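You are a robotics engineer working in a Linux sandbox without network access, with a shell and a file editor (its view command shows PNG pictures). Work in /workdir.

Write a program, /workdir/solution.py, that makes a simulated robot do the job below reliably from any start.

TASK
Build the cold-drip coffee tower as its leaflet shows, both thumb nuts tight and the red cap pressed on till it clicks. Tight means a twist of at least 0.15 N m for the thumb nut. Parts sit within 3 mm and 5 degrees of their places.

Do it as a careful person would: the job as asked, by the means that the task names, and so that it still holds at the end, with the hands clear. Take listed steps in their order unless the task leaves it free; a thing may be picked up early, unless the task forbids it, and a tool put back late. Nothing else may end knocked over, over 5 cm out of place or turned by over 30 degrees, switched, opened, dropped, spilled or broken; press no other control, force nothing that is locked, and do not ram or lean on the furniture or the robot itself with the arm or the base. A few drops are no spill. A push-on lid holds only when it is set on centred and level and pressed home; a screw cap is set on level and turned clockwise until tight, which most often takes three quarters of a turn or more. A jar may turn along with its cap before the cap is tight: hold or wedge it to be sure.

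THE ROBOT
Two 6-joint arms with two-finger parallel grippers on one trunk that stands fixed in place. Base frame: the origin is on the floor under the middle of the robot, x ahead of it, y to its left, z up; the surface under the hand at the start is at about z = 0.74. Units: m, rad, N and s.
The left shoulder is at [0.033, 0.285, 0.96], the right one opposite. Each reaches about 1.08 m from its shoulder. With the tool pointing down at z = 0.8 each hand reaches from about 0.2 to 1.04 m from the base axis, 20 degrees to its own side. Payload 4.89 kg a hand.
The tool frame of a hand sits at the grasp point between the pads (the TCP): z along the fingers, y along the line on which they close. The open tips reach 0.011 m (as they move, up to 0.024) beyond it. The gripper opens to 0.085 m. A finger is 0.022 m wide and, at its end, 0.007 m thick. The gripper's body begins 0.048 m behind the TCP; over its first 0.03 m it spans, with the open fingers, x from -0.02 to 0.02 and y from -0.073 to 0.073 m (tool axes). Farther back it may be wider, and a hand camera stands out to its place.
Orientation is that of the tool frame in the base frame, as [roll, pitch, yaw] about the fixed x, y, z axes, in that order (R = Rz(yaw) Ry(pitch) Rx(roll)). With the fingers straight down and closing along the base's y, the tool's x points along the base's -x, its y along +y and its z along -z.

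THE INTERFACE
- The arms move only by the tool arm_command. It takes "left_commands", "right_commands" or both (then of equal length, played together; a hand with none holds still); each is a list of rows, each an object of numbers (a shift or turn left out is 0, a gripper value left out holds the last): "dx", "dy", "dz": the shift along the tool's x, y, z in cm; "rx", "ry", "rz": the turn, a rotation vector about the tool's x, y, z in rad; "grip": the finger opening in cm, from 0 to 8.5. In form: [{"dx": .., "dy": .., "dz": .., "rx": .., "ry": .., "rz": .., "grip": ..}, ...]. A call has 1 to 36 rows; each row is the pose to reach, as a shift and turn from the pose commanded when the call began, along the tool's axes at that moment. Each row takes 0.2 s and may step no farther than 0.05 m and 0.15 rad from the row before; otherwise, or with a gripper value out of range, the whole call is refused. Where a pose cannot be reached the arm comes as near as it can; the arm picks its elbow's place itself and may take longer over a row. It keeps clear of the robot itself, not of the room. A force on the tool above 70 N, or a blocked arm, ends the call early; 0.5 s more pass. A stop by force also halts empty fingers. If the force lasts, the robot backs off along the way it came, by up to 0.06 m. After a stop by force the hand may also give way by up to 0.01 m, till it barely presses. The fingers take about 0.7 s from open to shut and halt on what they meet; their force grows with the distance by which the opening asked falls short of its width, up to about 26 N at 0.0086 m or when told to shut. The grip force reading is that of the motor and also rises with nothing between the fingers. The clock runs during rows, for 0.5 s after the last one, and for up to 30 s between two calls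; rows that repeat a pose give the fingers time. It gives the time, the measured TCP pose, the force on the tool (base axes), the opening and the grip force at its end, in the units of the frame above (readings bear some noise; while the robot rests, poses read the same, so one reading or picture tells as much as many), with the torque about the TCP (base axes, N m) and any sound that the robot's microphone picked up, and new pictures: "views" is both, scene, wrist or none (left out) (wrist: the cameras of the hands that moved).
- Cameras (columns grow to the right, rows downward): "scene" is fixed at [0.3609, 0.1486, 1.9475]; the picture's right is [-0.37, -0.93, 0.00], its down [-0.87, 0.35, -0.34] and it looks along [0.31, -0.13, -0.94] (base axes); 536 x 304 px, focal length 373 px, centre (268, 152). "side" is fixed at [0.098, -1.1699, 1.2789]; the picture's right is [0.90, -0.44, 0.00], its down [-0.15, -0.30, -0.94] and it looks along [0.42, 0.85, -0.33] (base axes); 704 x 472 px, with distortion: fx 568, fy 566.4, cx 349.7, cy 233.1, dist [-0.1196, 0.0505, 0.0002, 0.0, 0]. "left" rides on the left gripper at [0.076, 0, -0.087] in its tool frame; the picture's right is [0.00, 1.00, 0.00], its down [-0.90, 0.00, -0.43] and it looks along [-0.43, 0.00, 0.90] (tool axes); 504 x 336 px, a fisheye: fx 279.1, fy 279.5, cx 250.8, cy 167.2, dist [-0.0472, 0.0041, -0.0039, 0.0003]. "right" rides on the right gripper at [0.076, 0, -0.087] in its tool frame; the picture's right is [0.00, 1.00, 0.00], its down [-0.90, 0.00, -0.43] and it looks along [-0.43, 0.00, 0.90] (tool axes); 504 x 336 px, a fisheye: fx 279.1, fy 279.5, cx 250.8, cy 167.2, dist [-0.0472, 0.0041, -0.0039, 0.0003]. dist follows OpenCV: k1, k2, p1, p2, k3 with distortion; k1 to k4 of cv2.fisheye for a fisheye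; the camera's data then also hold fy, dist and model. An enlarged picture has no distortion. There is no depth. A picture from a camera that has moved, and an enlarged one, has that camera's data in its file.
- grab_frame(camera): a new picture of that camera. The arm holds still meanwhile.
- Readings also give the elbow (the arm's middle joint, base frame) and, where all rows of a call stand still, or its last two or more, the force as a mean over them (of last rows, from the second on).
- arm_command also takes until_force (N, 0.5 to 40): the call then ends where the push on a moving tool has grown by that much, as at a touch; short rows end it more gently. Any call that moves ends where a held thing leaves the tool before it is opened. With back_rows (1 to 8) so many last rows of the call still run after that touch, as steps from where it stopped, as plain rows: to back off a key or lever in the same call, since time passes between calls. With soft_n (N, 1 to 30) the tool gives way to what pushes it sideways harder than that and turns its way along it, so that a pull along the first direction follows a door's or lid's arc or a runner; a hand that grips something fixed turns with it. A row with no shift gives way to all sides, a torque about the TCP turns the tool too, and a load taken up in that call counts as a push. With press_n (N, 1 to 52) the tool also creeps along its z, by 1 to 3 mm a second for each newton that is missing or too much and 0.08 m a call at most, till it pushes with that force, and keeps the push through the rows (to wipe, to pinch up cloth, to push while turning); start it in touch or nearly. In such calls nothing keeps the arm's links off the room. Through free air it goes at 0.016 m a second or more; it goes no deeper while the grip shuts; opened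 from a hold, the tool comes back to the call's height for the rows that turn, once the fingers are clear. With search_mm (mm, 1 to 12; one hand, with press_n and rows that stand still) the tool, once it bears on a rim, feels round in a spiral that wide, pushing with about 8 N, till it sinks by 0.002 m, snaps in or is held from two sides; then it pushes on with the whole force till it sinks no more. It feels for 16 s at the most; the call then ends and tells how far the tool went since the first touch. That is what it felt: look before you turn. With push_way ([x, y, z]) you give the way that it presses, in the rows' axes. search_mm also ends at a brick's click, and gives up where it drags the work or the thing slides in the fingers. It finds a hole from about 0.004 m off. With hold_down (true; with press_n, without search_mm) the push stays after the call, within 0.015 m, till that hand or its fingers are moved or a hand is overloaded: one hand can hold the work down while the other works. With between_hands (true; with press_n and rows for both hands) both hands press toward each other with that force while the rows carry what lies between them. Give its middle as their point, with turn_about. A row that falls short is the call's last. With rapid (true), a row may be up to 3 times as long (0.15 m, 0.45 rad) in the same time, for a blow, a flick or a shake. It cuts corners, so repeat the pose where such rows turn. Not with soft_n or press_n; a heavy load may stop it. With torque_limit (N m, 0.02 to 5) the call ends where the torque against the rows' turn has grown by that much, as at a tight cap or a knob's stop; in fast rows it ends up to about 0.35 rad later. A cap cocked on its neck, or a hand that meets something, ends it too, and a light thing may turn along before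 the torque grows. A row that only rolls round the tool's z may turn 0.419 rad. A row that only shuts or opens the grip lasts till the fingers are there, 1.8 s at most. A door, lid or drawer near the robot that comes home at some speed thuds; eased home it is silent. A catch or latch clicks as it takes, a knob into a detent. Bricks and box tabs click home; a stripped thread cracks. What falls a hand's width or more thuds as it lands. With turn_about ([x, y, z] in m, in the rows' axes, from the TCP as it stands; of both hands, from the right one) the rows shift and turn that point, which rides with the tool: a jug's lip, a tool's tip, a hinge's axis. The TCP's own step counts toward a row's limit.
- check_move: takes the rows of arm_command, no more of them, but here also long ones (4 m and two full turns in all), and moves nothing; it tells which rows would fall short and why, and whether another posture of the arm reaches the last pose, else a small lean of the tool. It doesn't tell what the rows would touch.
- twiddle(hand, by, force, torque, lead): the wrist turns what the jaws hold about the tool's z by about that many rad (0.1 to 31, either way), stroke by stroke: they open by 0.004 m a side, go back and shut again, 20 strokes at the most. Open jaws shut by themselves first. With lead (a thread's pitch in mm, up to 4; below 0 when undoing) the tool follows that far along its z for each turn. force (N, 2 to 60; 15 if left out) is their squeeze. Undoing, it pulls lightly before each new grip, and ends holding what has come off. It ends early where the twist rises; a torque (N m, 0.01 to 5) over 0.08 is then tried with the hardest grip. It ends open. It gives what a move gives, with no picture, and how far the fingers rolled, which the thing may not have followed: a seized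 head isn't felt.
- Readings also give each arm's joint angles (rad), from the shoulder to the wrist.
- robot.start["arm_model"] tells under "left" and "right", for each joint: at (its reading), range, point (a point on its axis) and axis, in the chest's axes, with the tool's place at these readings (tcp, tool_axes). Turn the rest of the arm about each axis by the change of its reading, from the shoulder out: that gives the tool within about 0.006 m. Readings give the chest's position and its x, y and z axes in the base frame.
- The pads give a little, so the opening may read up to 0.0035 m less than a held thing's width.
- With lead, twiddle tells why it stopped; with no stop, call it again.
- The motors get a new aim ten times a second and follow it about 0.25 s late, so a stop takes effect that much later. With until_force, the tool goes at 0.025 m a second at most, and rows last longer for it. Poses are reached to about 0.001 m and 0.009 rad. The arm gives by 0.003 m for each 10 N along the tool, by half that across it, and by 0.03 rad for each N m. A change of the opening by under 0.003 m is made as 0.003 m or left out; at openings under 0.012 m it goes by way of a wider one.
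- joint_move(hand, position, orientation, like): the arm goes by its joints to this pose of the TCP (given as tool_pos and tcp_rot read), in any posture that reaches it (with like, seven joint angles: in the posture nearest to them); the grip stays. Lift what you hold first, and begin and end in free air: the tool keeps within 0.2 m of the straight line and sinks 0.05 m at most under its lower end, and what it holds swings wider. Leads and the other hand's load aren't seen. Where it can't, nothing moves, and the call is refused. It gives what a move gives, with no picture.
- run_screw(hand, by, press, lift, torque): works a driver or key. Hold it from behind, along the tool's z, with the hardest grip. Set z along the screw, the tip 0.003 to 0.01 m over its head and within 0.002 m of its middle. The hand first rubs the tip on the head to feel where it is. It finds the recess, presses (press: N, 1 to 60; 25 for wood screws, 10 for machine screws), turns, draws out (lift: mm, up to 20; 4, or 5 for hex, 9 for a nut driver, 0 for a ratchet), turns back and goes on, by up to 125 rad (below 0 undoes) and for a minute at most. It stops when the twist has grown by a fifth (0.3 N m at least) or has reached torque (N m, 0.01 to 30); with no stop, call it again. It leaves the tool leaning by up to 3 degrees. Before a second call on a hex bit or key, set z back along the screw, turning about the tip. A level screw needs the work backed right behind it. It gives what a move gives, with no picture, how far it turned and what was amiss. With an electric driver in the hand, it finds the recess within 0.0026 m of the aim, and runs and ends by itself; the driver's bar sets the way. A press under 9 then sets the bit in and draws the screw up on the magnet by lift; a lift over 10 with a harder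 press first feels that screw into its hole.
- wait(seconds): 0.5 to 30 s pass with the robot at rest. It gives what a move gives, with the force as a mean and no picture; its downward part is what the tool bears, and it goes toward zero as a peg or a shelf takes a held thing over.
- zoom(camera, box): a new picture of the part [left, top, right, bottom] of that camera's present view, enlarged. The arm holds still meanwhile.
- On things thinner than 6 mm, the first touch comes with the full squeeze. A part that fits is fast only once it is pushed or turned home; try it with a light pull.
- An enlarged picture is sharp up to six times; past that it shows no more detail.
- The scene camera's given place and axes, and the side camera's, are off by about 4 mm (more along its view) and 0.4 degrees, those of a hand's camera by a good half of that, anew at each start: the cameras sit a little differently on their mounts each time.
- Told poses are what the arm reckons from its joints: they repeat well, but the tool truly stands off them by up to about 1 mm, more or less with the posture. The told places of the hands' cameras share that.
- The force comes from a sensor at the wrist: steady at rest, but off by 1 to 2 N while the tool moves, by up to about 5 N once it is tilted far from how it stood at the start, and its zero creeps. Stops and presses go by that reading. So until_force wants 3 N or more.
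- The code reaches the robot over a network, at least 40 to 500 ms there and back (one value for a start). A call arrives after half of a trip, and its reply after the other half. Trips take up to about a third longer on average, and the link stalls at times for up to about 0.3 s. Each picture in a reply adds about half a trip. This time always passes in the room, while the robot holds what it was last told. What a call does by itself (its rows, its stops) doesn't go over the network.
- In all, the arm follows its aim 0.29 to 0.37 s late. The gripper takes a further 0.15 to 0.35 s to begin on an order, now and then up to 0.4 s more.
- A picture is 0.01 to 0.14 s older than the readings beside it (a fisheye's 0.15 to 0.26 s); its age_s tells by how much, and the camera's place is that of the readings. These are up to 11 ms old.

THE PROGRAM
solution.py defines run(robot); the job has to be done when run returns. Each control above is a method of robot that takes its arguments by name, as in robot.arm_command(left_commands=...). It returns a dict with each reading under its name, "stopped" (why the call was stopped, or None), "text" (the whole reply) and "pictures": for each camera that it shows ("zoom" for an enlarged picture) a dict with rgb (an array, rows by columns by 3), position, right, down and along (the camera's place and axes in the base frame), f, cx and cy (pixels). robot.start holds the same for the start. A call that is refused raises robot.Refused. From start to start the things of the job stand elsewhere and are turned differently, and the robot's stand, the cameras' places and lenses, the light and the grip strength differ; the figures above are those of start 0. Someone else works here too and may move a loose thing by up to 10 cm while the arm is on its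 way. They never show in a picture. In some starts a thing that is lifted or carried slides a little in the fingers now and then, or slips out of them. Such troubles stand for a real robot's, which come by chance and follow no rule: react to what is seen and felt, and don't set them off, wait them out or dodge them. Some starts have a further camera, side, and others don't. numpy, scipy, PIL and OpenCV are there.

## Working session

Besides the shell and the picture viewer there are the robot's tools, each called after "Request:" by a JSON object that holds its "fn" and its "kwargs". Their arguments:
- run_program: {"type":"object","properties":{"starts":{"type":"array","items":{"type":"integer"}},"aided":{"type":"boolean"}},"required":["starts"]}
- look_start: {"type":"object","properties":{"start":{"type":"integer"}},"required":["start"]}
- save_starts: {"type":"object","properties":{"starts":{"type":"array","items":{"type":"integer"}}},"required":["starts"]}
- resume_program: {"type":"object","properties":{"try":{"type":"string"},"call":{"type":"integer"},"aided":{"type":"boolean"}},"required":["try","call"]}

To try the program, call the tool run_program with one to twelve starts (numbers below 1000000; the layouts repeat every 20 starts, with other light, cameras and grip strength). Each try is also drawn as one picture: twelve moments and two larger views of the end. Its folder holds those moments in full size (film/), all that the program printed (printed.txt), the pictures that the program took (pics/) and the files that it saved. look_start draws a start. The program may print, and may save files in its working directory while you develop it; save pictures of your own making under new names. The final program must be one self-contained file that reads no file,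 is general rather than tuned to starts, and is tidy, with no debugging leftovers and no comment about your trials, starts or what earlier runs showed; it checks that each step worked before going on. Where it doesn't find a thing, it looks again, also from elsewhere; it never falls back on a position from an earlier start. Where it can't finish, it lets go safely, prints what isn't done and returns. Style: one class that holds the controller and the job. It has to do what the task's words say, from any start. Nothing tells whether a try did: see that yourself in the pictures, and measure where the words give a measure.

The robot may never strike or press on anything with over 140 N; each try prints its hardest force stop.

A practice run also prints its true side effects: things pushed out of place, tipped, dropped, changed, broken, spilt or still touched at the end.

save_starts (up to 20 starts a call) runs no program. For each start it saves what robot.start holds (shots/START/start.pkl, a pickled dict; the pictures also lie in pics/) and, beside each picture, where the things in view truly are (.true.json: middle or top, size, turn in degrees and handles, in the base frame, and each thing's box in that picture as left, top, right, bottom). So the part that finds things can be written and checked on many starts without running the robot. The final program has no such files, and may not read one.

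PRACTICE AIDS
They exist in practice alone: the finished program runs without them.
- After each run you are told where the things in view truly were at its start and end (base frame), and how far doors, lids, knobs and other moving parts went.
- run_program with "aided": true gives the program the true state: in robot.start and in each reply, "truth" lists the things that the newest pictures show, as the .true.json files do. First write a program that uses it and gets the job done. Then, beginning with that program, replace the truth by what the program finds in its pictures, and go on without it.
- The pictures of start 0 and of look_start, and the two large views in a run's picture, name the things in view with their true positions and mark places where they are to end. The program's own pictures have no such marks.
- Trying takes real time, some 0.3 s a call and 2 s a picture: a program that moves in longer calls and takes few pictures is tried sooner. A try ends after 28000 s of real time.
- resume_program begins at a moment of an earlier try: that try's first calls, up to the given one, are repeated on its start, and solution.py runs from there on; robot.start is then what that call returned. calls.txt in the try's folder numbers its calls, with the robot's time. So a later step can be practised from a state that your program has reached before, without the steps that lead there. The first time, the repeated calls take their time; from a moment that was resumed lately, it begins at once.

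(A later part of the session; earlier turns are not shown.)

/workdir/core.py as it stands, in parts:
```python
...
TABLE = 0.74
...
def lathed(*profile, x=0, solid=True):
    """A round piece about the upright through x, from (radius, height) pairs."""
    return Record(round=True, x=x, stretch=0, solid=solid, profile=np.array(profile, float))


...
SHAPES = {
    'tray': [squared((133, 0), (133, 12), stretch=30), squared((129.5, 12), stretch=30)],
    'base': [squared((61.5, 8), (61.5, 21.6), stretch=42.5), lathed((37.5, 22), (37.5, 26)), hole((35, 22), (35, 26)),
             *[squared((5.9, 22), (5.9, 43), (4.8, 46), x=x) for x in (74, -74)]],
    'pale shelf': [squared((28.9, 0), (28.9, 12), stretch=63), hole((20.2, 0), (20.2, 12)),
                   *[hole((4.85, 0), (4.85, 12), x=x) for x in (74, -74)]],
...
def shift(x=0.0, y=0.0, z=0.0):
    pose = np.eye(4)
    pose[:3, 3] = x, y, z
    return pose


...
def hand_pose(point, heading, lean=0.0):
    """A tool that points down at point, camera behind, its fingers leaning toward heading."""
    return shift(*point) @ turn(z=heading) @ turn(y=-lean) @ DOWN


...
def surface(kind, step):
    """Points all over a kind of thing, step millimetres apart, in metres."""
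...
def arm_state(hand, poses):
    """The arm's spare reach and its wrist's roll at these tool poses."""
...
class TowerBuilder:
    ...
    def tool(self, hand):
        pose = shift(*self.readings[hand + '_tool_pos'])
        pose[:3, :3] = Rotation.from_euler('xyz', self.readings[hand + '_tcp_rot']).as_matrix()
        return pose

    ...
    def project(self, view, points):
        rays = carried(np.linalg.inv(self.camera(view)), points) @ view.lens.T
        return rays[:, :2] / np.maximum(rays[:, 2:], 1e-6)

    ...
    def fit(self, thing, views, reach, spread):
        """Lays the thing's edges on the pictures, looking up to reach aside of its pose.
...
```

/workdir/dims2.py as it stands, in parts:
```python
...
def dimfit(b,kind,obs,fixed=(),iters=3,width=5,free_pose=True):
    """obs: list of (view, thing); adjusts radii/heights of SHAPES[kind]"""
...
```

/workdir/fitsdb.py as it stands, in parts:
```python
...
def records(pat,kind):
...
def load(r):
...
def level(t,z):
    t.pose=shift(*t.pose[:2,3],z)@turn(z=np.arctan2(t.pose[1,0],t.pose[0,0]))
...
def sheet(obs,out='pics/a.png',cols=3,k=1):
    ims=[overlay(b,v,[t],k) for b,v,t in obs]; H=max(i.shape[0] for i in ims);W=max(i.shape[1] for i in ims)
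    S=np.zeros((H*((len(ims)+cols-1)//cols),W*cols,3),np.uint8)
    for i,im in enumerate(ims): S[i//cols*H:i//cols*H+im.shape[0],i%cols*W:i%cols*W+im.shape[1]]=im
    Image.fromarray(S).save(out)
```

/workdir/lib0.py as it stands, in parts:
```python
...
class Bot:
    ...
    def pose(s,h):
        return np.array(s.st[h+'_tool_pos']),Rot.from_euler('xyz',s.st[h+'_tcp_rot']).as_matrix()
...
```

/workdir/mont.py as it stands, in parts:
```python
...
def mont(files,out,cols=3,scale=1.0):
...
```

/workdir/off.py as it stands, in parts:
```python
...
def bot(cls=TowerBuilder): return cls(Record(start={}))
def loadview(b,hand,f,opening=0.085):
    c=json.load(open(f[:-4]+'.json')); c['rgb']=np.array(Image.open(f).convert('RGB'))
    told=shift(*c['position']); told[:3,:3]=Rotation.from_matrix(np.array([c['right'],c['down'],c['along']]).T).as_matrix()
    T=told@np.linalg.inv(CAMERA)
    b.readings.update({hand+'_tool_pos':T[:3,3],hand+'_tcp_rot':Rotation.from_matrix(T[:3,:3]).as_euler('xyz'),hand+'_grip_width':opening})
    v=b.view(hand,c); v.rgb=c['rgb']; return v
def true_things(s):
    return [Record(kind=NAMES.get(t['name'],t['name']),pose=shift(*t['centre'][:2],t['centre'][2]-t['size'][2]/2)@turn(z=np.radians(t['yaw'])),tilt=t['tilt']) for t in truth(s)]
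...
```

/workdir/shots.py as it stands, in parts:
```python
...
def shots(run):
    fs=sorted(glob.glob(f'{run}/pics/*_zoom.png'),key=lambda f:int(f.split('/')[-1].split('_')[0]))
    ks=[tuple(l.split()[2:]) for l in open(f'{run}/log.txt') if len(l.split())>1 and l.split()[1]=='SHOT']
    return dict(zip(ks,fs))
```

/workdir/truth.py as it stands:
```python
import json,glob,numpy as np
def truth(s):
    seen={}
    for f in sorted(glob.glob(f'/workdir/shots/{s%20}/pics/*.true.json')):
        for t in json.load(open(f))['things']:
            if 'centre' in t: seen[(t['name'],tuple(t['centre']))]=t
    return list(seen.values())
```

Request:
{"fn": "resume_program", "kwargs": {"try": "runs/014_start10", "call": 399, "aided": true}}

```text
start 10: the program ran to its end; ended at 998 s after 68 calls; force stops 0; side effects: none; picture: runs/019_start10/film.png
truly, at the start (base frame, m): drip tower base middle [0.699, 0.023, 0.763], turned -101.0 degrees; small carafe middle [0.875, 0.437, 0.784], turned -90.0 degrees; drip collar middle [0.66, 0.295, 0.753], turned -90.0 degrees; lower post middle [0.89, -0.18, 0.815], turned -90.0 degrees; upper post middle [0.89, -0.3, 0.805], turned -90.0 degrees; lower post middle [0.89, -0.24, 0.815], turned -90.0 degrees; upper post middle [0.89, -0.36, 0.805], turned -90.0 degrees; dark shelf middle [0.81, -0.265, 0.758], turned -90.0 degrees; pale shelf middle [0.718, -0.265, 0.758], turned -90.0 degrees; amber grounds glass middle [0.878, 0.335, 0.788], turned -90.0 degrees; stone filter middle [0.684, 0.524, 0.769], turned -150.0 degrees; drip spreader middle [0.787, 0.522, 0.753], turned -57.0 degrees; blue water glass middle [0.794, 0.394, 0.795], turned 1.0 degrees; drip valve middle [0.825, 0.27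, 0.809], turned -90.0 degrees; tank lid middle [0.682, 0.427, 0.753], turned -6.0 degrees; thumb nut middle [0.648, -0.185, 0.752], turned -90.0 degrees
truly, at the end (base frame, m): drip tower base middle [0.699, 0.023, 0.763], turned -101.0 degrees; small carafe middle [0.699, 0.024, 0.802], turned -131.0 degrees; drip collar middle [0.698, 0.023, 0.843], turned -144.0 degrees; lower post middle [0.685, -0.049, 0.833], turned -101.0 degrees; upper post middle [0.685, -0.049, 0.943], turned -98.0 degrees; lower post middle [0.713, 0.096, 0.833], turned 169.0 degrees; upper post middle [0.713, 0.096, 0.943], turned -101.0 degrees; dark shelf middle [0.699, 0.023, 0.876], turned -102.0 degrees; pale shelf middle [0.699, 0.023, 0.988], turned -102.0 degrees; amber grounds glass middle [0.7, 0.023, 0.904], turned -117.0 degrees; drip spreader middle [0.7, 0.023, 0.951], turned -99.0 degrees; blue water glass middle [0.794, 0.394, 0.795], turned 1.0 degrees; drip valve middle [0.825, 0.27, 0.809], turned -90.0 degrees; tank lid middle [0.682, 0.427, 0.753], turned -6.0 degrees; thumb nut middle [0.685, -0.049, 1.002], turned -110.0 degrees; thumb nut middle [0.713, 0.096, 1.003], turned 130.0 degrees
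steps 14 real 414
```

```bash
cd /workdir; cat runs/019_start10/log.txt | grep -vE "grip ->|TEXT" | sed -e "s/'//g" | cut -c12-230
```

```text
CALL twiddle {hand: right, by: 25.0, lead: 1.25, torque: 0.2} stopped= the twist at the wrist rose to the torque asked for (685.0 -49.6 1024.2 t0.5) F [-0.1  0.1 -0.3] T [-0.01, 0.01, 0.04] w 36.3 
after twiddle [(lower p, [0.685, -0.049, 0.833], -104.0), (upper p, [0.685, -0.049, 0.943], -107.0), (pale sh, [0.698, 0.023, 0.988], -101.0), (thumb n, [0.685, -0.049, 1.002], -124.0)]
--- offset [0, 0, 0]
back [(lower p, [0.685, -0.049, 0.833], -103.0), (upper p, [0.686, -0.049, 0.944], -103.0), (pale sh, [0.694, 0.024, 0.989], -97.0), (thumb n, [0.685, -0.049, 1.003], -102.0)]
F [0.3, -0.1, -0.1]
CALL arm_command {torque_limit: 0.25} stopped= stopped in row 6 (right hand): the torque grew by the amount asked (684.7 -48.6 1023.6 t0.2) F [ 0.3 -0.1  0. ] T [-0.03, 0.04, 0.1] w 23.9 
turned by 46.72983402853112
turned [(lower p, [0.685, -0.049, 0.833], -104.0), (upper p, [0.684, -0.049, 0.944], -108.0), (pale sh, [0.699, 0.023, 0.988], -102.0), (thumb n, [0.684, -0.049, 1.002], -110.0)]
open [(lower p, [0.685, -0.049, 0.833], -104.0), (upper p, [0.685, -0.049, 0.943], -107.0), (pale sh, [0.699, 0.023, 0.988], -102.0), (thumb n, [0.685, -0.049, 1.002], -110.0)]
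--- offset [0, 0.004, 0]
back [(lower p, [0.685, -0.049, 0.833], -104.0), (upper p, [0.685, -0.049, 0.943], -101.0), (pale sh, [0.698, 0.023, 0.988], -101.0), (thumb n, [0.685, -0.049, 1.002], -55.0)]
F [2.1, -0.6, 0.6]
CALL arm_command {torque_limit: 0.25} stopped= None (680.2 -48.3 1024.7 t0.3) F [ 0.3 -1.   2.8] T [-0.01, 0.01, 0.2] w 23.9 
CALL arm_command {torque_limit: 0.25} stopped= stopped in row 7 (right hand): the torque grew by the amount asked (680.4 -48.5 1024.6 t0.4) F [ 1.4 -0.1  0.9] T [-0.06, 0.05, 0.13] w 24.4 
turned by -5.076282724108778
turned [(lower p, [0.684, -0.049, 0.833], -103.0), (upper p, [0.681, -0.048, 0.944], -107.0), (pale sh, [0.698, 0.023, 0.989], -105.0), (thumb n, [0.68, -0.048, 1.003], -116.0)]
open [(lower p, [0.685, -0.049, 0.833], -104.0), (upper p, [0.685, -0.049, 0.944], -103.0), (pale sh, [0.699, 0.023, 0.988], -102.0), (thumb n, [0.685, -0.049, 1.002], -113.0)]
--- offset [0, 0.007, 0]
back [(lower p, [0.685, -0.049, 0.833], -102.0), (upper p, [0.685, -0.049, 0.943], -99.0), (pale sh, [0.698, 0.023, 0.988], -101.0), (thumb n, [0.685, -0.049, 1.002], -56.0)]
F [2.2, -0.3, 2.4]
CALL arm_command {torque_limit: 0.25} stopped= None (677.2 -47.8 1024.1 t0.7) F [ 0.5 -1.   2.7] T [0.06, -0.07, 0.2] w 23.9 
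CALL arm_command {torque_limit: 0.25} stopped= stopped in row 6 (right hand): the torque grew by the amount asked (677.3 -47.9 1024.1 t0.7) F [ 0.6 -0.1  0.4] T [-0.08, -0.03, 0.15] w 24.4 
turned by -3.1849823633727903
turned [(lower p, [0.683, -0.048, 0.833], -102.0), (upper p, [0.679, -0.048, 0.944], -106.0), (pale sh, [0.696, 0.023, 0.989], -105.0), (thumb n, [0.677, -0.048, 1.002], -114.0)]
open [(lower p, [0.685, -0.049, 0.833], -102.0), (upper p, [0.685, -0.049, 0.943], -102.0), (pale sh, [0.699, 0.023, 0.988], -101.0), (thumb n, [0.685, -0.049, 1.002], -110.0)]
--- offset [0.005, 0, 0]
back [(lower p, [0.685, -0.049, 0.833], -101.0), (upper p, [0.685, -0.049, 0.944], -98.0), (pale sh, [0.698, 0.023, 0.988], -101.0), (thumb n, [0.685, -0.049, 1.002], -56.0)]
F [0.2, -2.5, 1.0]
CALL arm_command {torque_limit: 0.25} stopped= stopped in row 22 (right hand): the torque grew by the amount asked (685.1 -44.7 1024.7 t0.3) F [-0.4 -1.3  0.7] T [-0.13, 0.0, 0.04] w 23.9 
turned by 10.690643232958053
turned [(lower p, [0.684, -0.047, 0.833], -101.0), (upper p, [0.684, -0.045, 0.944], -101.0), (pale sh, [0.7, 0.027, 0.989], -103.0), (thumb n, [0.684, -0.045, 1.003], -101.0)]
open [(lower p, [0.685, -0.049, 0.833], -100.0), (upper p, [0.685, -0.049, 0.944], -100.0), (pale sh, [0.699, 0.023, 0.988], -102.0), (thumb n, [0.685, -0.049, 1.002], -100.0)]
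--- offset [-0.005, 0, 0]
back [(lower p, [0.685, -0.049, 0.833], -100.0), (upper p, [0.685, -0.049, 0.943], -97.0), (pale sh, [0.698, 0.023, 0.988], -101.0), (thumb n, [0.685, -0.049, 1.002], -55.0)]
F [0.6, 3.2, 2.6]
CALL arm_command {torque_limit: 0.25} stopped= stopped in row 22 (right hand): the torque grew by the amount asked (683.4 -53.9 1024.7 t0.3) F [0.7 1.9 0.4] T [-0.08, -0.01, -0.02] w 23.9 
turned by 10.977197084643194
turned [(lower p, [0.684, -0.051, 0.833], -101.0), (upper p, [0.683, -0.053, 0.944], -100.0), (pale sh, [0.701, 0.017, 0.989], -105.0), (thumb n, [0.683, -0.054, 1.002], -101.0)]
open [(lower p, [0.685, -0.049, 0.833], -100.0), (upper p, [0.685, -0.049, 0.943], -97.0), (pale sh, [0.699, 0.023, 0.988], -102.0), (thumb n, [0.685, -0.049, 1.002], -98.0)]
--- offset [0, -0.004, 0]
back [(lower p, [0.685, -0.049, 0.833], -100.0), (upper p, [0.685, -0.049, 0.943], -97.0), (pale sh, [0.698, 0.023, 0.988], -101.0), (thumb n, [0.685, -0.049, 1.002], -55.0)]
F [-1.1, 0.6, 2.6]
CALL arm_command {torque_limit: 0.25} stopped= stopped in row 22 (right hand): the torque grew by the amount asked (689.5 -50.1 1024.2 t0.4) F [-0.3  0.4  0.5] T [-0.12, 0.02, 0.02] w 23.9 
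turned by 9.544447582917657
turned [(lower p, [0.686, -0.049, 0.833], -101.0), (upper p, [0.688, -0.05, 0.944], -100.0), (pale sh, [0.705, 0.021, 0.988], -103.0), (thumb n, [0.689, -0.05, 1.002], -103.0)]
open [(lower p, [0.685, -0.049, 0.833], -101.0), (upper p, [0.685, -0.049, 0.943], -98.0), (pale sh, [0.699, 0.023, 0.988], -102.0), (thumb n, [0.685, -0.049, 1.002], -101.0)]
CALL twiddle {hand: right, by: 3.0, lead: 1.25, torque: 0.2} stopped= the twist at the wrist rose to the torque asked for (686.5 -48.9 1024.9 t0.5) F [ 0.1  0.8 -0.4] T [-0.12, 0.03, 0.02] w 36.3 
after twiddle [(lower p, [0.685, -0.049, 0.833], -101.0), (upper p, [0.685, -0.049, 0.943], -98.0), (pale sh, [0.699, 0.023, 0.988], -102.0), (thumb n, [0.685, -0.049, 1.002], -110.0)]
```

```bash
cd /workdir; cat mont.py fitsdb.py t8.py; ls runs/014_start10/ov_*cap*; ls runs/008_start0/pics | head -5; cat shots.py | head -40
```

```text
import sys,glob
from PIL import Image, ImageDraw
def mont(files,out,cols=3,scale=1.0):
    ims=[Image.open(f).convert('RGB') for f in files]
    w=max(i.size[0] for i in ims);h=max(i.size[1] for i in ims)
    W=Image.new('RGB',(w*cols,h*((len(ims)+cols-1)//cols)))
    for k,(i,f) in enumerate(zip(ims,files)):
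        ImageDraw.Draw(i).text((3,3),f.split('/')[-1],fill=(255,255,0))
        W.paste(i,((k%cols)*w,(k//cols)*h))
    if scale!=1: W=W.resize((int(W.size[0]*scale),int(W.size[1]*scale)),Image.LANCZOS)
    W.save(out)
if __name__=='__main__':
    mont(sys.argv[4:],sys.argv[1],int(sys.argv[2]),float(sys.argv[3]))
import pickle,glob
from off import *
from dims2 import dimfit
def records(pat,kind):
    out=[]
    for f in sorted(sum((glob.glob(f'runs/{p}/fits.pkl') for p in pat.split()),[])):
        seen=set()
        R=pickle.load(open(f,'rb'))
        for r in R:
            if r['kind']==kind and r['n'] not in seen and 'rgb' in r: seen.add(r['n']); r['run']=f.split('/')[1]; out.append(r)
        del R
    return out
def load(r):
    b=bot(); h=r['hand']; b.mounts[h]=r['mount']; T=r['tool']
    b.readings.update({h+'_tool_pos':T[:3,3],h+'_tcp_rot':Rotation.from_matrix(T[:3,:3]).as_euler('xyz'),h+'_grip_width':r['opening']})
    K=r['lens']; c=r['told']; rgb=cv2.imdecode(r['rgb'],1)
    v=b.view(h,dict(rgb=rgb,position=c[:3,3],right=c[:3,0],down=c[:3,1],along=c[:3,2],f=K[0,0],fy=K[1,1],cx=K[0,2]+.5,cy=K[1,2]+.5)); v.rgb=rgb
    t=Record(kind=r['kind'],pose=r['pose'].copy()); b.things=[Record(kind=k,pose=p) for k,p in r['others']]+[t]
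    c=carried(t.pose,np.array([[0,0,surface(t.kind,5)[:,2].max()/2]]))[0]
    tr=min(r['truth'],key=lambda x:np.linalg.norm(c-x['centre']),default=None)
    if tr and np.linalg.norm(c-tr['centre'])>0.006: tr=None
    return b,v,t,tr
def level(t,z):
    t.pose=shift(*t.pose[:2,3],z)@turn(z=np.arctan2(t.pose[1,0],t.pose[0,0]))
def resting(pat,kind,dz=0.0):
    obs=[]
    for r in records(pat,kind):
        if r['held'] or r['q']<0.4: continue
        b,v,t,tr=load(r)
        if tr and tr['tilt']==0:
            c=carried(t.pose,np.array([[0,0,surface(t.kind,5)[:,2].max()*.7]]))[0]; t.pose[:2,3]=c[:2]
            level(t,tr['foot_top_z'][0]+dz); t.z0=t.pose[2,3]; t.zs=.0007; t.ts=.002; t.q=b.fit(t,[v],.002,(t.zs,t.ts)); t.name=(r['run'],r['n']); obs.append((b,v,t))
    return obs
def sheet(obs,out='pics/a.png',cols=3,k=1):
    ims=[overlay(b,v,[t],k) for b,v,t in obs]; H=max(i.shape[0] for i in ims);W=max(i.shape[1] for i in ims)
    S=np.zeros((H*((len(ims)+cols-1)//cols),W*cols,3),np.uint8)
    for i,im in enumerate(ims): S[i//cols*H:i//cols*H+im.shape[0],i%cols*W:i%cols*W+im.shape[1]]=im
    Image.fromarray(S).save(out)
from fitsdb import *
import core
def run(kind,shape,fixed,n=18,dz=0.0014,zs=.0003):
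    SHAPES[kind]=shape; surface.cache_clear()
    obs=resting('013_*',kind,dz)[:n]
    for b,v,t in obs: t.pose[2,3]=t.z0; t.zs=zs; b.fit(t,[v],.002,(t.zs,t.ts))
    import dims2
    for i in range(2):
        for b,v,t in obs: t.pose[2,3]=t.z0; b.fit(t,[v],.001,(t.zs,t.ts))
        dimfit(None,kind,obs,fixed=fixed,iters=3)
    print('   dz',(np.array([t.pose[2,3]-t.z0 for _,_,t in obs])*1e3).round(1))
    return obs
if __name__=='__main__':
    a=run('nut',[lathed((9,0),(9,4),(12.4,4),(12.4,16)),lathed((4.6,0.1),(4.6,16),solid=False)],{('z',0),('z',16),('z',0.1)})
    b=run('dark shelf',[squared((29,0),(29,12),stretch=63),lathed((17.2,0),(17.2,12),solid=False),*[squared((6.6,0),(6.6,10.5),(7.6,12),x=x,solid=False) for x in(75,-75)]],{('z',0),('z',12)})
    c=run('spreader',SHAPES['spreader'],{('z',0),('z',20)})
    d=run('upper post',SHAPES['upper post'],{('z',0),('z',123)})
    e=run('pale shelf',[squared((29,0),(29,12),stretch=63),lathed((20.2,0),(20.2,12),solid=False),*[lathed((4.6,0),(4.6,12),x=x,solid=False) for x in(75,-75)]],{('z',0),('z',12)})
    sheet([a[2],a[4],b[2],c[2],d[2],e[2]])
runs/014_start10/ov_0474_cap.jpg
runs/014_start10/ov_0477_cap.jpg
runs/014_start10/ov_0480_cap.jpg
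runs/014_start10/ov_0482_cap.jpg
runs/014_start10/ov_0490_cap.jpg
runs/014_start10/ov_0499_cap.jpg
000_left.json
000_left.png
000_right.json
000_right.png
000_scene.json
import glob
def shots(run):
    fs=sorted(glob.glob(f'{run}/pics/*_zoom.png'),key=lambda f:int(f.split('/')[-1].split('_')[0]))
    ks=[tuple(l.split()[2:]) for l in open(f'{run}/log.txt') if len(l.split())>1 and l.split()[1]=='SHOT']
    return dict(zip(ks,fs))
```

```bash
cd /workdir; python - <<'E'
from shots import *
from mont import mont
import glob
S=shots('runs/008_start0'); S2=shots('runs/008_start2')
print(list(S)[:60]); print(list(S2)[:60])
fs=sorted(glob.glob('runs/014_start10/ov_*cap*'))
mont(fs,'pics/a.png',3,0.8)
E
cat dims2.py off.py
```

```text
[('lower', 'above'), ('lower', 'oblique'), ('lower', 'own'), ('lower', 'side'), ('lower', 'under'), ('upper', 'above'), ('upper', 'oblique'), ('upper', 'own'), ('upper', 'side'), ('upper', 'under'), ('nut', 'above'), ('nut', 'oblique'), ('nut', 'own'), ('nut', 'side'), ('nut', 'under'), ('dark', 'above'), ('dark', 'oblique'), ('dark', 'own'), ('dark', 'side'), ('dark', 'under')]
[('collar', 'above'), ('collar', 'oblique'), ('collar', 'own'), ('collar', 'side'), ('collar', 'under'), ('spreader', 'above'), ('spreader', 'oblique'), ('spreader', 'own'), ('spreader', 'side'), ('spreader', 'under'), ('lid', 'above'), ('lid', 'oblique'), ('lid', 'own'), ('lid', 'side'), ('lid', 'under'), ('blue', 'above'), ('blue', 'oblique'), ('blue', 'own'), ('blue', 'side'), ('blue', 'under'), ('amber', 'above'), ('amber', 'oblique'), ('amber', 'own'), ('amber', 'side'), ('amber', 'under'), ('carafe', 'above'), ('carafe', 'oblique'), ('carafe', 'own'), ('carafe', 'side'), ('carafe', 'under'), ('valve', 'above'), ('valve', 'oblique'), ('valve', 'own'), ('valve', 'side'),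 ('valve', 'under'), ('filter', 'above'), ('filter', 'oblique'), ('filter', 'own'), ('filter', 'side'), ('filter', 'under')]
from off import *
import core
def dimfit(b,kind,obs,fixed=(),iters=3,width=5,free_pose=True):
    """obs: list of (view, thing); adjusts radii/heights of SHAPES[kind]"""
    sh=SHAPES[kind]
    for it in range(iters):
        names=sorted({('r',i,r) for i,p in enumerate(sh) for r,z in p.profile}|{('z',0,z) for p in sh for r,z in p.profile})
        n=len(names); H=np.zeros((n,n)); g=np.zeros(n); sup={}
        for bb,v,t in obs:
            keep={}
            orig=bb.project
            def spy(view,P):
                keep['P']=P; return orig(view,P)
            bb.project=spy; e=bb.edges(v,t,width); del bb.project
            if e is None: continue
            J,off,wt=e; P=keep['P']-[0,0,1e-4]; loc=carried(np.linalg.inv(t.pose),P)/MM; gl=J[:,:3]@t.pose[:3,:3]*MM
            D=np.zeros((len(P),n)); lab=[]
            for a,q in enumerate(loc):
                best=None
                for i,p in enumerate(sh):
                    w=q[:2]-[p.x,0]; ext=abs(w)-[p.stretch,0]
                    r=np.hypot(*w) if p.round else ext.max(); rad=w/r if p.round else np.sign(w)*(ext>ext.max()-1e-3)
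                    pr=p.profile
                    for j in range(len(pr)):
                        k=min(j+1,len(pr)-1); d=pr[k]-pr[j]; u=np.clip(((r,q[2])-pr[j])@d/(d@d+1e-9),0,1); dist=np.hypot(*(pr[j]+u*d-(r,q[2])))
                        if best is None or dist<best[0]-1e-6: best=(dist,i,j,k,u,rad)
                _,i,j,k,u,rad=best
                for m,f in((j,1-u),(k,u)):
                    D[a,names.index(('r',i,sh[i].profile[m,0]))]+=f*gl[a,:2]@rad; D[a,names.index(('z',0,sh[i].profile[m,1]))]+=f*gl[a,2]
                lab.append((i,j if u<1e-3 else k if u>1-1e-3 else j+.5))
            blur=[2.5,1.5,1.0,1.0,1.0][it]; w=wt*np.exp(-.5*(off/blur)**2); tot=w.sum(1); y=(w*off).sum(1)/(tot+1e-9); c=tot/(tot+.25)*30/len(y)
            for l,x in zip(lab,np.minimum((wt*(abs(off)<1.3)).max(1)/.4,1)): sup.setdefault(l,[]).append(x)
            A=np.c_[D,J]; M=(A.T*c)@A; r=(A.T*c)@y; M[n:,n:]+=np.diag(np.array([.002,.002,t.zs,t.ts,t.ts,.02])**-2.)
            Ki=np.linalg.inv(M[n:,n:]); H+=M[:n,:n]-M[:n,n:]@Ki@M[n:,:n]; g+=r[:n]-M[:n,n:]@Ki@r[n:]
        d=np.linalg.solve(H+np.diag([1e8 if (nm[0],nm[2]) in fixed else 2 for nm in names]),g)*(1.5 if it<iters-1 else 1)
        new={nm:round(nm[2]+x,2) for nm,x in zip(names,d)}
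        for i,p in enumerate(sh): p.profile=np.array([(new['r',i,r],new['z',0,z]) for r,z in p.profile])
        qs=[bb.fit(t,[v],.0015,(t.zs,t.ts)) for bb,v,t in obs]
    print(kind,[p.profile.tolist() for p in sh],'q',round(np.mean(qs),2)); print('   support',{k:round(float(np.mean(x)),2) for k,x in sorted(sup.items())})
import json,time,sys,numpy as np
from PIL import Image
from core import *
from shots import shots
from truth import truth
np.set_printoptions(precision=2,suppress=True,linewidth=200)
NAMES={'drip tower base':'base','small carafe':'carafe','drip collar':'collar','amber grounds glass':'amber glass','stone filter':'filter','drip spreader':'spreader','blue water glass':'blue glass','drip valve':'valve','tank lid':'lid','thumb nut':'nut'}
def bot(cls=TowerBuilder): return cls(Record(start={}))
def loadview(b,hand,f,opening=0.085):
    c=json.load(open(f[:-4]+'.json')); c['rgb']=np.array(Image.open(f).convert('RGB'))
    told=shift(*c['position']); told[:3,:3]=Rotation.from_matrix(np.array([c['right'],c['down'],c['along']]).T).as_matrix()
    T=told@np.linalg.inv(CAMERA)
    b.readings.update({hand+'_tool_pos':T[:3,3],hand+'_tcp_rot':Rotation.from_matrix(T[:3,:3]).as_euler('xyz'),hand+'_grip_width':opening})
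    v=b.view(hand,c); v.rgb=c['rgb']; return v
def true_things(s):
    return [Record(kind=NAMES.get(t['name'],t['name']),pose=shift(*t['centre'][:2],t['centre'][2]-t['size'][2]/2)@turn(z=np.radians(t['yaw'])),tilt=t['tilt']) for t in truth(s)]
def overlay(b,v,things,k=2,col=(0,255,0)):
    im=cv2.resize(v.rgb,None,fx=k,fy=k,interpolation=cv2.INTER_CUBIC)
    for t in things:
        eye=b.camera(v)[:3,3]; P,_=b.visible(t,eye,v.tool,v.opening,max(.8,7*np.linalg.norm(t.pose[:3,3]-eye)/v.lens[0,0]/MM))
        if len(P):
            for u in np.clip(b.project(v,P),-50,2000): cv2.circle(im,tuple(int(x) for x in((u+.5)*k-.5)*16),14,col,-1,cv2.LINE_AA,4)
    return im
```

View /workdir/pics/a.png

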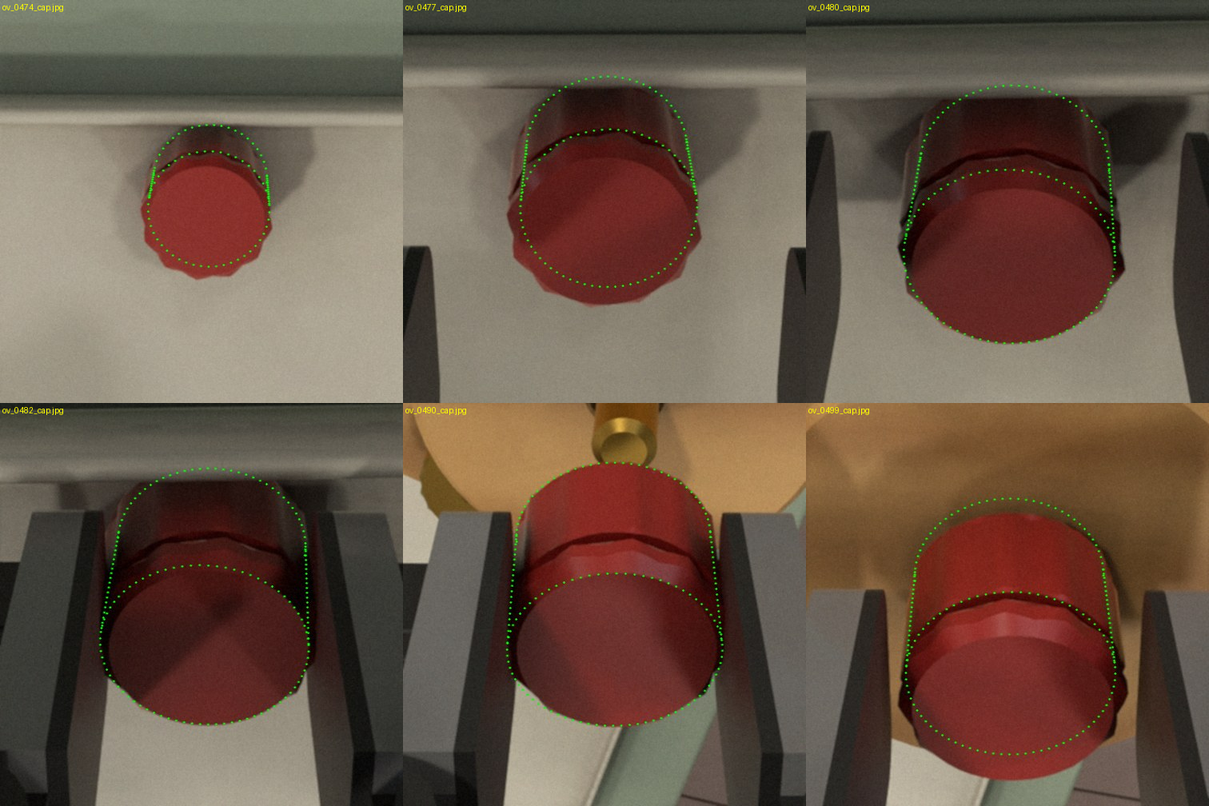

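```bash
cd /workdir; cat > t11.py <<'E'
from fitsdb import *
R=records('014_start10','cap')
L=[load(r) for r in R]
# triangulate top disc centre & radii by joint fit of a common pose and shape parameters
def shape(p): return [lathed((p[0],0),(p[0],p[1]),(p[2],p[1]),(p[2],p[3]),(p[4],p[5]))]
def setp(p): SHAPES['cap']=shape(p); surface.cache_clear()
best=[]
import itertools
b=L[0][0]; b.things=[]
views=[l[1] for l in L[:3]]
for top in (17,18,19,20,21):
  for band in (3,4.5,6):
    setp([10.3,top-1.5-band,11.1,top-1.5,9.5,top])
    t=Record(kind='cap',pose=shift(.625,-.261,.744))
    q=b.fit(t,views,.002,(.0004,.002)); best.append((round(q,3),top,band,(t.pose[:3,3]*1e3).round(1).tolist()))
best.sort(reverse=True); print(*best[:5],sep='\n')
_,top,band,pos=best[0]; setp([10.3,top-1.5-band,11.1,top-1.5,9.5,top])
obs=[]
for i,(bb,v,t,_) in enumerate(L):
    if i<4: t.pose=shift(*np.array(pos)/1e3); t.zs=.0004
    elif i==4: t.pose=v.tool@np.linalg.inv(L[3][1].tool)@obs[3][2].pose; t.zs=.0005
    else: level(t,1.0865); t.zs=.002
    t.ts=.003; print(bb.fit(t,[v],.002,(t.zs,t.ts)),t.pose[:3,3]*1e3); obs.append((bb,v,t))
for i in range(2): dimfit(None,'cap',obs,fixed={('z',0)},iters=3)
print([ (t.pose[:3,3]*1e3).round(1) for _,_,t in obs])
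sheet(obs)
Image.open('pics/a.png').resize((1210,806)).save('pics/a.png')
E
python t11.py
```

```text
(0.463, 17, 4.5, [624.9, -261.4, 744.0])
(0.459, 17, 6, [624.9, -261.4, 744.0])
(0.453, 17, 3, [624.8, -261.4, 744.1])
(0.421, 18, 4.5, [624.5, -261.4, 743.5])
(0.404, 18, 6, [623.7, -261.8, 744.0])
0.48306939005851746 [ 625.94 -260.92  743.95]
0.4587908387184143 [ 624.84 -261.43  744.06]
0.4636676609516144 [ 624.81 -261.38  744.06]
0.516834557056427 [ 624.79 -261.85  743.98]
0.5614198446273804 [ 700.44   20.32 1121.64]
0.3041231036186218 [ 699.79   23.57 1086.58]
cap [[[10.31, 0.0], [10.31, 10.44], [10.85, 10.44], [10.85, 15.29], [9.56, 17.07]]] q 0.6
   support {(0, 0): 0.5, (0, 0.5): 0.57, (0, 2): 0.36, (0, 2.5): 0.53, (0, 3): 0.45, (0, 4): 0.91}
cap [[[10.37, -0.0], [10.37, 10.23], [10.75, 10.23], [10.75, 15.36], [9.56, 17.22]]] q 0.63
   support {(0, 0): 0.57, (0, 0.5): 0.48, (0, 2): 0.39, (0, 2.5): 0.59, (0, 3): 0.47, (0, 4): 0.9}
[array([ 626.1, -261. ,  744. ]), array([ 624.9, -261.4,  743.7]), array([ 625.2, -261.4,  743.5]), array([ 625. , -261.9,  743.6]), array([ 700.4,   20.7, 1121.1]), array([ 700.1,   22.2, 1088.7])]
```

View /workdir/pics/a.png

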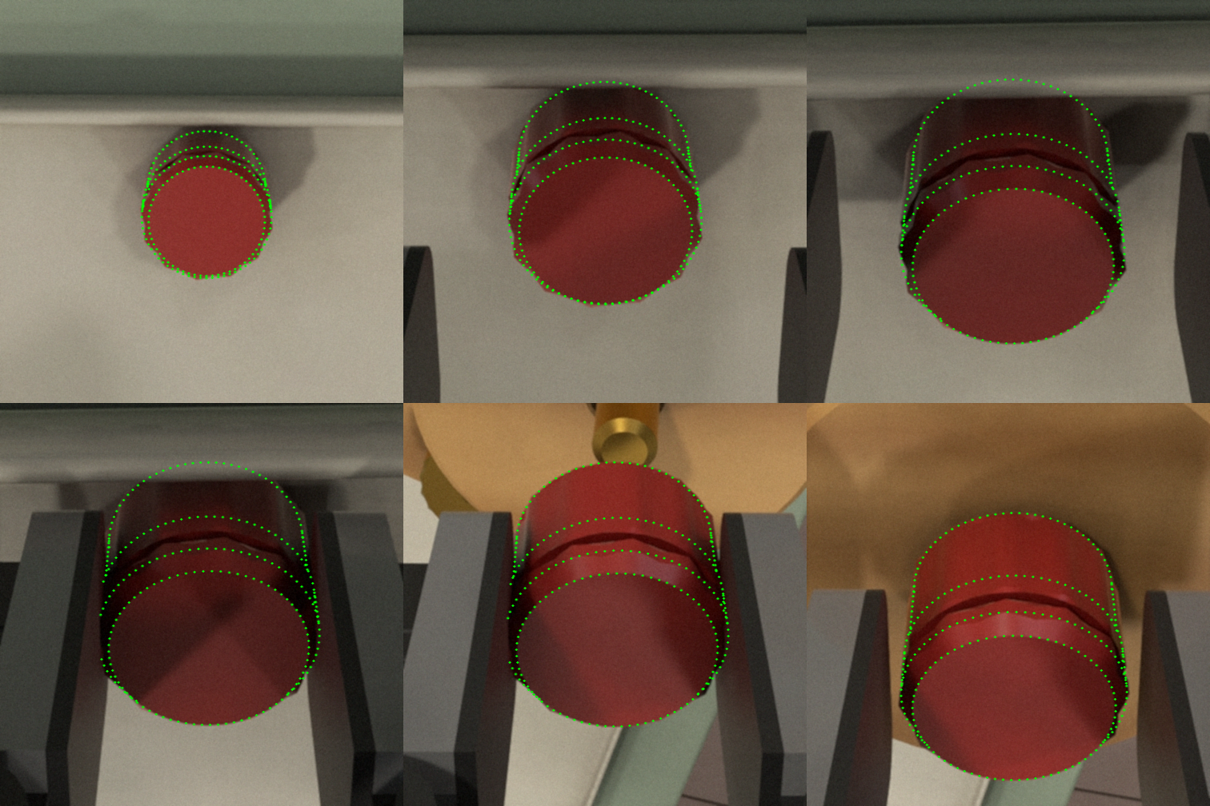

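```bash
cd /workdir
python - <<'E'
from off import *
for s in range(20):
    T=true_things(s); b=[t for t in T if t.kind=='base'][0]; nut=[t for t in T if t.kind=='nut']
    P=b.pose.copy(); P[2,3]=TABLE
    out=[]
    for x,z in((.074,.293),(-.074,.293),(0,.40)):
        p=(P@[x,0,z,1])[:3]
        out.append('%4.0f/%4.0f'%tuple(arm_state(h,hand_pose(p,0))[0]*1e3 for h in ('left','right')))
    print(s,P[:2,3].round(2),'%4.0f'%np.degrees(np.arctan2(P[1,0],P[0,0])),out,[ (n.pose[:2,3].round(2),int(arm_state('left',hand_pose(n.pose[:3,3]+[0,0,.12],0))[0]*1e3)) for n in nut])
E
```

```text
0 [0.62 0.1 ]  -84 [' 164/ 131', ' 240/  49', ' 144/  40'] [(array([ 0.55, -0.11]), 194)]
1 [ 0.66 -0.01] -106 ['  90/ 173', ' 135/  70', '  62/  68'] [(array([ 0.56, -0.21]), 113)]
2 [0.63 0.1 ]  -90 [' 155/ 132', ' 219/  41', ' 130/  36'] [(array([ 0.54, -0.12]), 189)]
3 [0.78 0.  ]  -85 [' -11/  55', '  68/  -4', ' -18/ -20'] [(array([ 0.63, -0.23]), 46)]
4 [0.8  0.13] -111 ['  59/   1', '  59/-117', '  12/-101'] [(array([ 0.84, -0.14]), -42)]
5 [0.82 0.19]  -55 ['  14/ -98', ' 122/-108', '  19/-142'] [(array([ 0.65, -0.08]), 137)]
6 [0.74 0.08]  -87 ['  60/  59', ' 128/ -16', '  44/ -24'] [(array([ 0.57, -0.15]), 142)]
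7 [0.61 0.02] -102 [' 143/ 198', ' 197/  95', ' 114/  91'] [(array([ 0.5 , -0.18]), 165)]
8 [0.66 0.1 ]  -56 [' 104/  68', ' 221/  52', ' 106/  12'] [(array([ 0.55, -0.14]), 173)]
9 [0.7  0.15]  -75 [' 108/  33', ' 189/ -29', '  94/ -43'] [(array([ 0.58, -0.07]), 196)]
10 [0.7  0.02] -101 ['  77/ 127', ' 124/  30', '  50/  29'] [(array([ 0.65, -0.18]), 69)]
11 [ 0.68 -0.  ]  -67 ['  51/ 121', ' 165/  95', '  56/  58'] [(array([ 0.6 , -0.24]), 65)]
12 [0.81 0.12]  -85 ['  23/ -22', '  84/ -94', '   6/-100'] [(array([ 0.65, -0.05]), 157)]
13 [0.57 0.11]  -54 [' 181/ 125', ' 298/ 101', ' 176/  62'] [(array([ 0.5, -0.1]), 233)]
14 [ 0.7  -0.01]  -69 ['  33/ 111', ' 144/  83', '  38/  47'] [(array([ 0.63, -0.21]), 61)]
15 [0.84 0.02]  -54 [' -71/ -41', '  52/ -26', ' -55/ -76'] [(array([ 0.68, -0.16]), 67)]
16 [0.69 0.02] -101 ['  82/ 135', ' 131/  38', '  56/  36'] [(array([ 0.82, -0.18]), -53)]
17 [ 0.67 -0.02]  -75 ['  55/ 144', ' 159/ 101', '  55/  70'] [(array([ 0.65, -0.21]), 50)]
18 [0.63 0.12]  -76 [' 154/ 105', ' 240/  39', ' 139/  23'] [(array([ 0.55, -0.08]), 214)]
19 [0.7 0. ]  -79 ['  46/ 118', ' 140/  67', '  42/  42'] [(array([ 0.55, -0.21]), 114)]
```

```bash
cd /workdir; python - <<'E'
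from shots import *
from mont import mont
S=shots('runs/008_start0'); S2=shots('runs/008_start2')
fs=[S2[k,'under'] for k in ('collar','spreader','lid','blue','carafe','valve','filter')]+[S[k,'under'] for k in ('nut','lower','upper','dark')]
mont(fs,'pics/a.png',4,0.6)
E
ls runs/014_start10/film runs/014_start10/pics | tail -5
```

```text
538_zoom.png
541_zoom.json
541_zoom.png
551_zoom.json
551_zoom.png
```

View /workdir/pics/a.png

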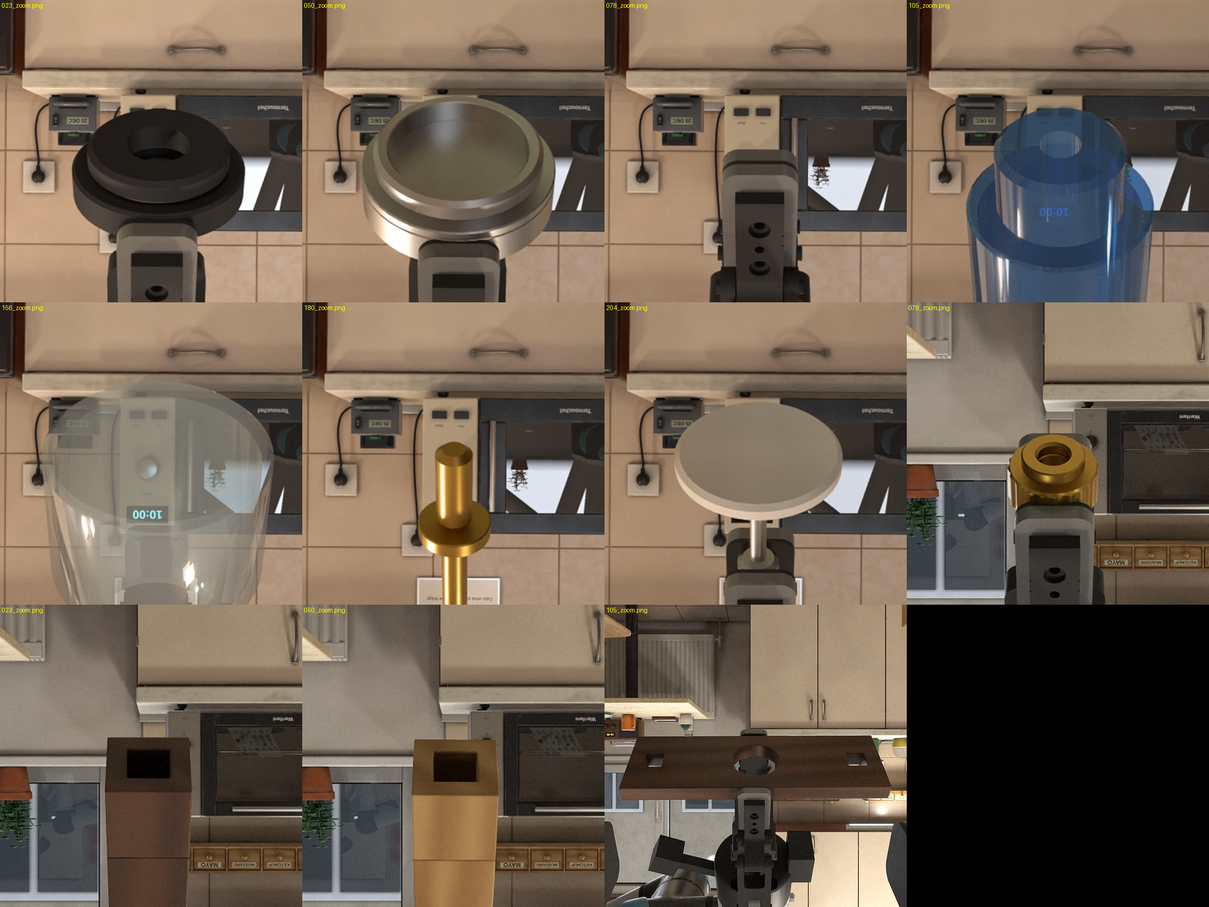

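```bash
cd /workdir; cat t4.py | head -40; for r in 014_start13 013_start7 011_start1 013_start0; do echo $r; grep -E "SLIP|TRUTH" runs/$r/log.txt | cut -c1-420; ls runs/$r/pics | grep zoom.png | tail -10 | tr '\n' ' '; done
```

```text
from off import *
def prep(s):
    b=bot(); S=shots(f'runs/010_start{s}'); V=[loadview(b,k[0],f) for k,f in S.items() if k[1]=='survey']
    base=Record(kind='base',pose=b.guesses(b.chart(V),'base',[shift(z=TABLE)@turn(z=y) for y in headings('base',2)],1)[0][1],step=None)
    for h in SIDES: b.solve_mount(h,[loadview(b,h,f) for k,f in S.items() if k[1]=='cal' and k[0]==h],base)
    b.things.append(base); ch=b.chart(V); b.find_trays(ch); return b,ch
if __name__=='__main__':
  for s in map(int,sys.argv[1:]):
    t0=time.time(); b,ch=prep(s); T=true_things(s); out=[]
    for kind in COLOURS:
        for n in range(2 if kind in('nut','lower post','upper post') else 1):
            t=b.find(ch,kind)
            if t is None: out.append(kind+' NONE'); continue
            b.things.append(t); H=surface(kind,5)[:,2].max()/2; c=carried(t.pose,np.array([[0,0,H]]))[0]
            d=min((c-(x.pose[:3,3]+[0,0,H]) for x in T if x.kind==kind),key=np.linalg.norm,default=np.zeros(3))*1e3
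            out.append(f"{kind[:5]} {t.score:.2f}/{t.quality:.2f} {d[0]:.0f},{d[1]:.0f},{d[2]:.0f} t{np.degrees(np.arccos(t.pose[2,2])):.0f}")
    print(s,round(time.time()-t0),' | '.join(out))
014_start13
 458  1008   SLIP stopped in row 6 (left hand): the held thing left the tool; the commanded pose is now the measured one (580.9 290.5 920.0 t0.4)
 476  1030   TRUTH [{'name': 'tank lid', 'centre': [0.572, 0.34, 0.753], 'size': [0.058, 0.058, 0.018], 'yaw': -94.0, 'tilt': 0, 'foot_top_z': [0.744, 0.762]}]
515_zoom.png 516_zoom.png 518_zoom.png 519_zoom.png 521_zoom.png 522_zoom.png 524_zoom.png 525_zoom.png 527_zoom.png 528_zoom.png 013_start7
 143   262   SLIP time: 261.7 / left_tool_pos: [0.4494, 0.45, 1.0997] / left_tcp_rot: [3.142, 0.004, 3.14] / left_wrist_force: [-0.1, -1.3, -0.1] / left_torque: [0.21, -0.02, -0.01] / left_grip_width: 0.0853 / left_grasp_force: 0.1 / left_joint angles: [-0.428, -0.3, 0.0, 1.934, 1.637, 1.569, -0.431] / left_elbow: [-0.0509, 0.3609, 1.366] / right_tool_pos: [0.6677, -0.0395, 0.9779] / right_tcp_rot: [-3.135, 0.0, -1.6
144_zoom.png 146_zoom.png 149_zoom.png 150_zoom.png 153_zoom.png 159_zoom.png 164_zoom.png 166_zoom.png 169_zoom.png 172_zoom.png 011_start1
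134_zoom.png 136_zoom.png 143_zoom.png 149_zoom.png 151_zoom.png 154_zoom.png 156_zoom.png 161_zoom.png 162_zoom.png 164_zoom.png 013_start0
 252   413   SLIP time: 413.3 / left_tool_pos: [0.4502, 0.4504, 1.1001] / left_tcp_rot: [3.138, -0.002, 3.14] / left_wrist_force: [0.2, -0.5, 0.2] / left_torque: [0.1, 0.02, -0.01] / left_grip_width: 0.0848 / left_grasp_force: 0.0 / left_joint angles: [-0.426, -0.295, 0.0, 1.929, 1.634, 1.574, -0.426] / left_elbow: [-0.05, 0.3629, 1.3671] / right_tool_pos: [0.7826, -0.2495, 0.9531] / right_tcp_rot: [3.141, 0.254, -3.
264_zoom.png 266_zoom.png 269_zoom.png 271_zoom.png 275_zoom.png 278_zoom.png 282_zoom.png 284_zoom.png 287_zoom.png 289_zoom.png 
```

```bash
cd /workdir; cat > mosaic.py <<'E'
from off import *
import glob
def mosaic(files,out,hand='left',px=0.0007):
    b=bot(); x0,x1,y0,y1=.42,1.02,-.62,.66
    W,H=int((y1-y0)/px),int((x1-x0)/px); acc=np.zeros((H,W,3),np.uint8); best=np.full((H,W),1e9)
    Y,X=np.meshgrid(y1-np.arange(W)*px,x1-np.arange(H)*px)
    P=np.c_[X.ravel(),Y.ravel(),np.full(X.size,.745)]
    for f in files:
        v=loadview(b,hand,f); u=b.project(v,P).reshape(H,W,2).astype(np.float32)
        ok=((u>0)&(u<np.array(v.rgb.shape[1::-1])-1)).all(2); d=np.hypot(X-v.told[0,3],Y-v.told[1,3]); m=ok&(d<best)
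        acc[m]=cv2.remap(v.rgb,u,None,cv2.INTER_LINEAR)[m]; best[m]=d[m]
    ys,xs=np.nonzero(best<1e8); im=Image.fromarray(acc[ys.min():ys.max(),xs.min():xs.max()]); im.save(out); return im
def zooms(run): return sorted(glob.glob(f'runs/{run}/pics/*_zoom.png'),key=lambda f:int(f.split('/')[-1].split('_')[0]))
if __name__=='__main__':
    mosaic(zooms(sys.argv[1])[-10:],'pics/a.png')
E
python mosaic.py 014_start13; ls runs/013_start7/film runs/013_start7/film.png | tail -3; python - <<'E'
from mont import mont
from mosaic import zooms
mont([f for f in zooms('014_start10') if any(f.endswith('/%d_zoom.png'%n) for n in range(380,395))][:3]+zooms('011_start1')[-3:],'pics/b.png',3,.7)
E
```

```text
09_194s.png
10_229s.png
11_262s.png
```

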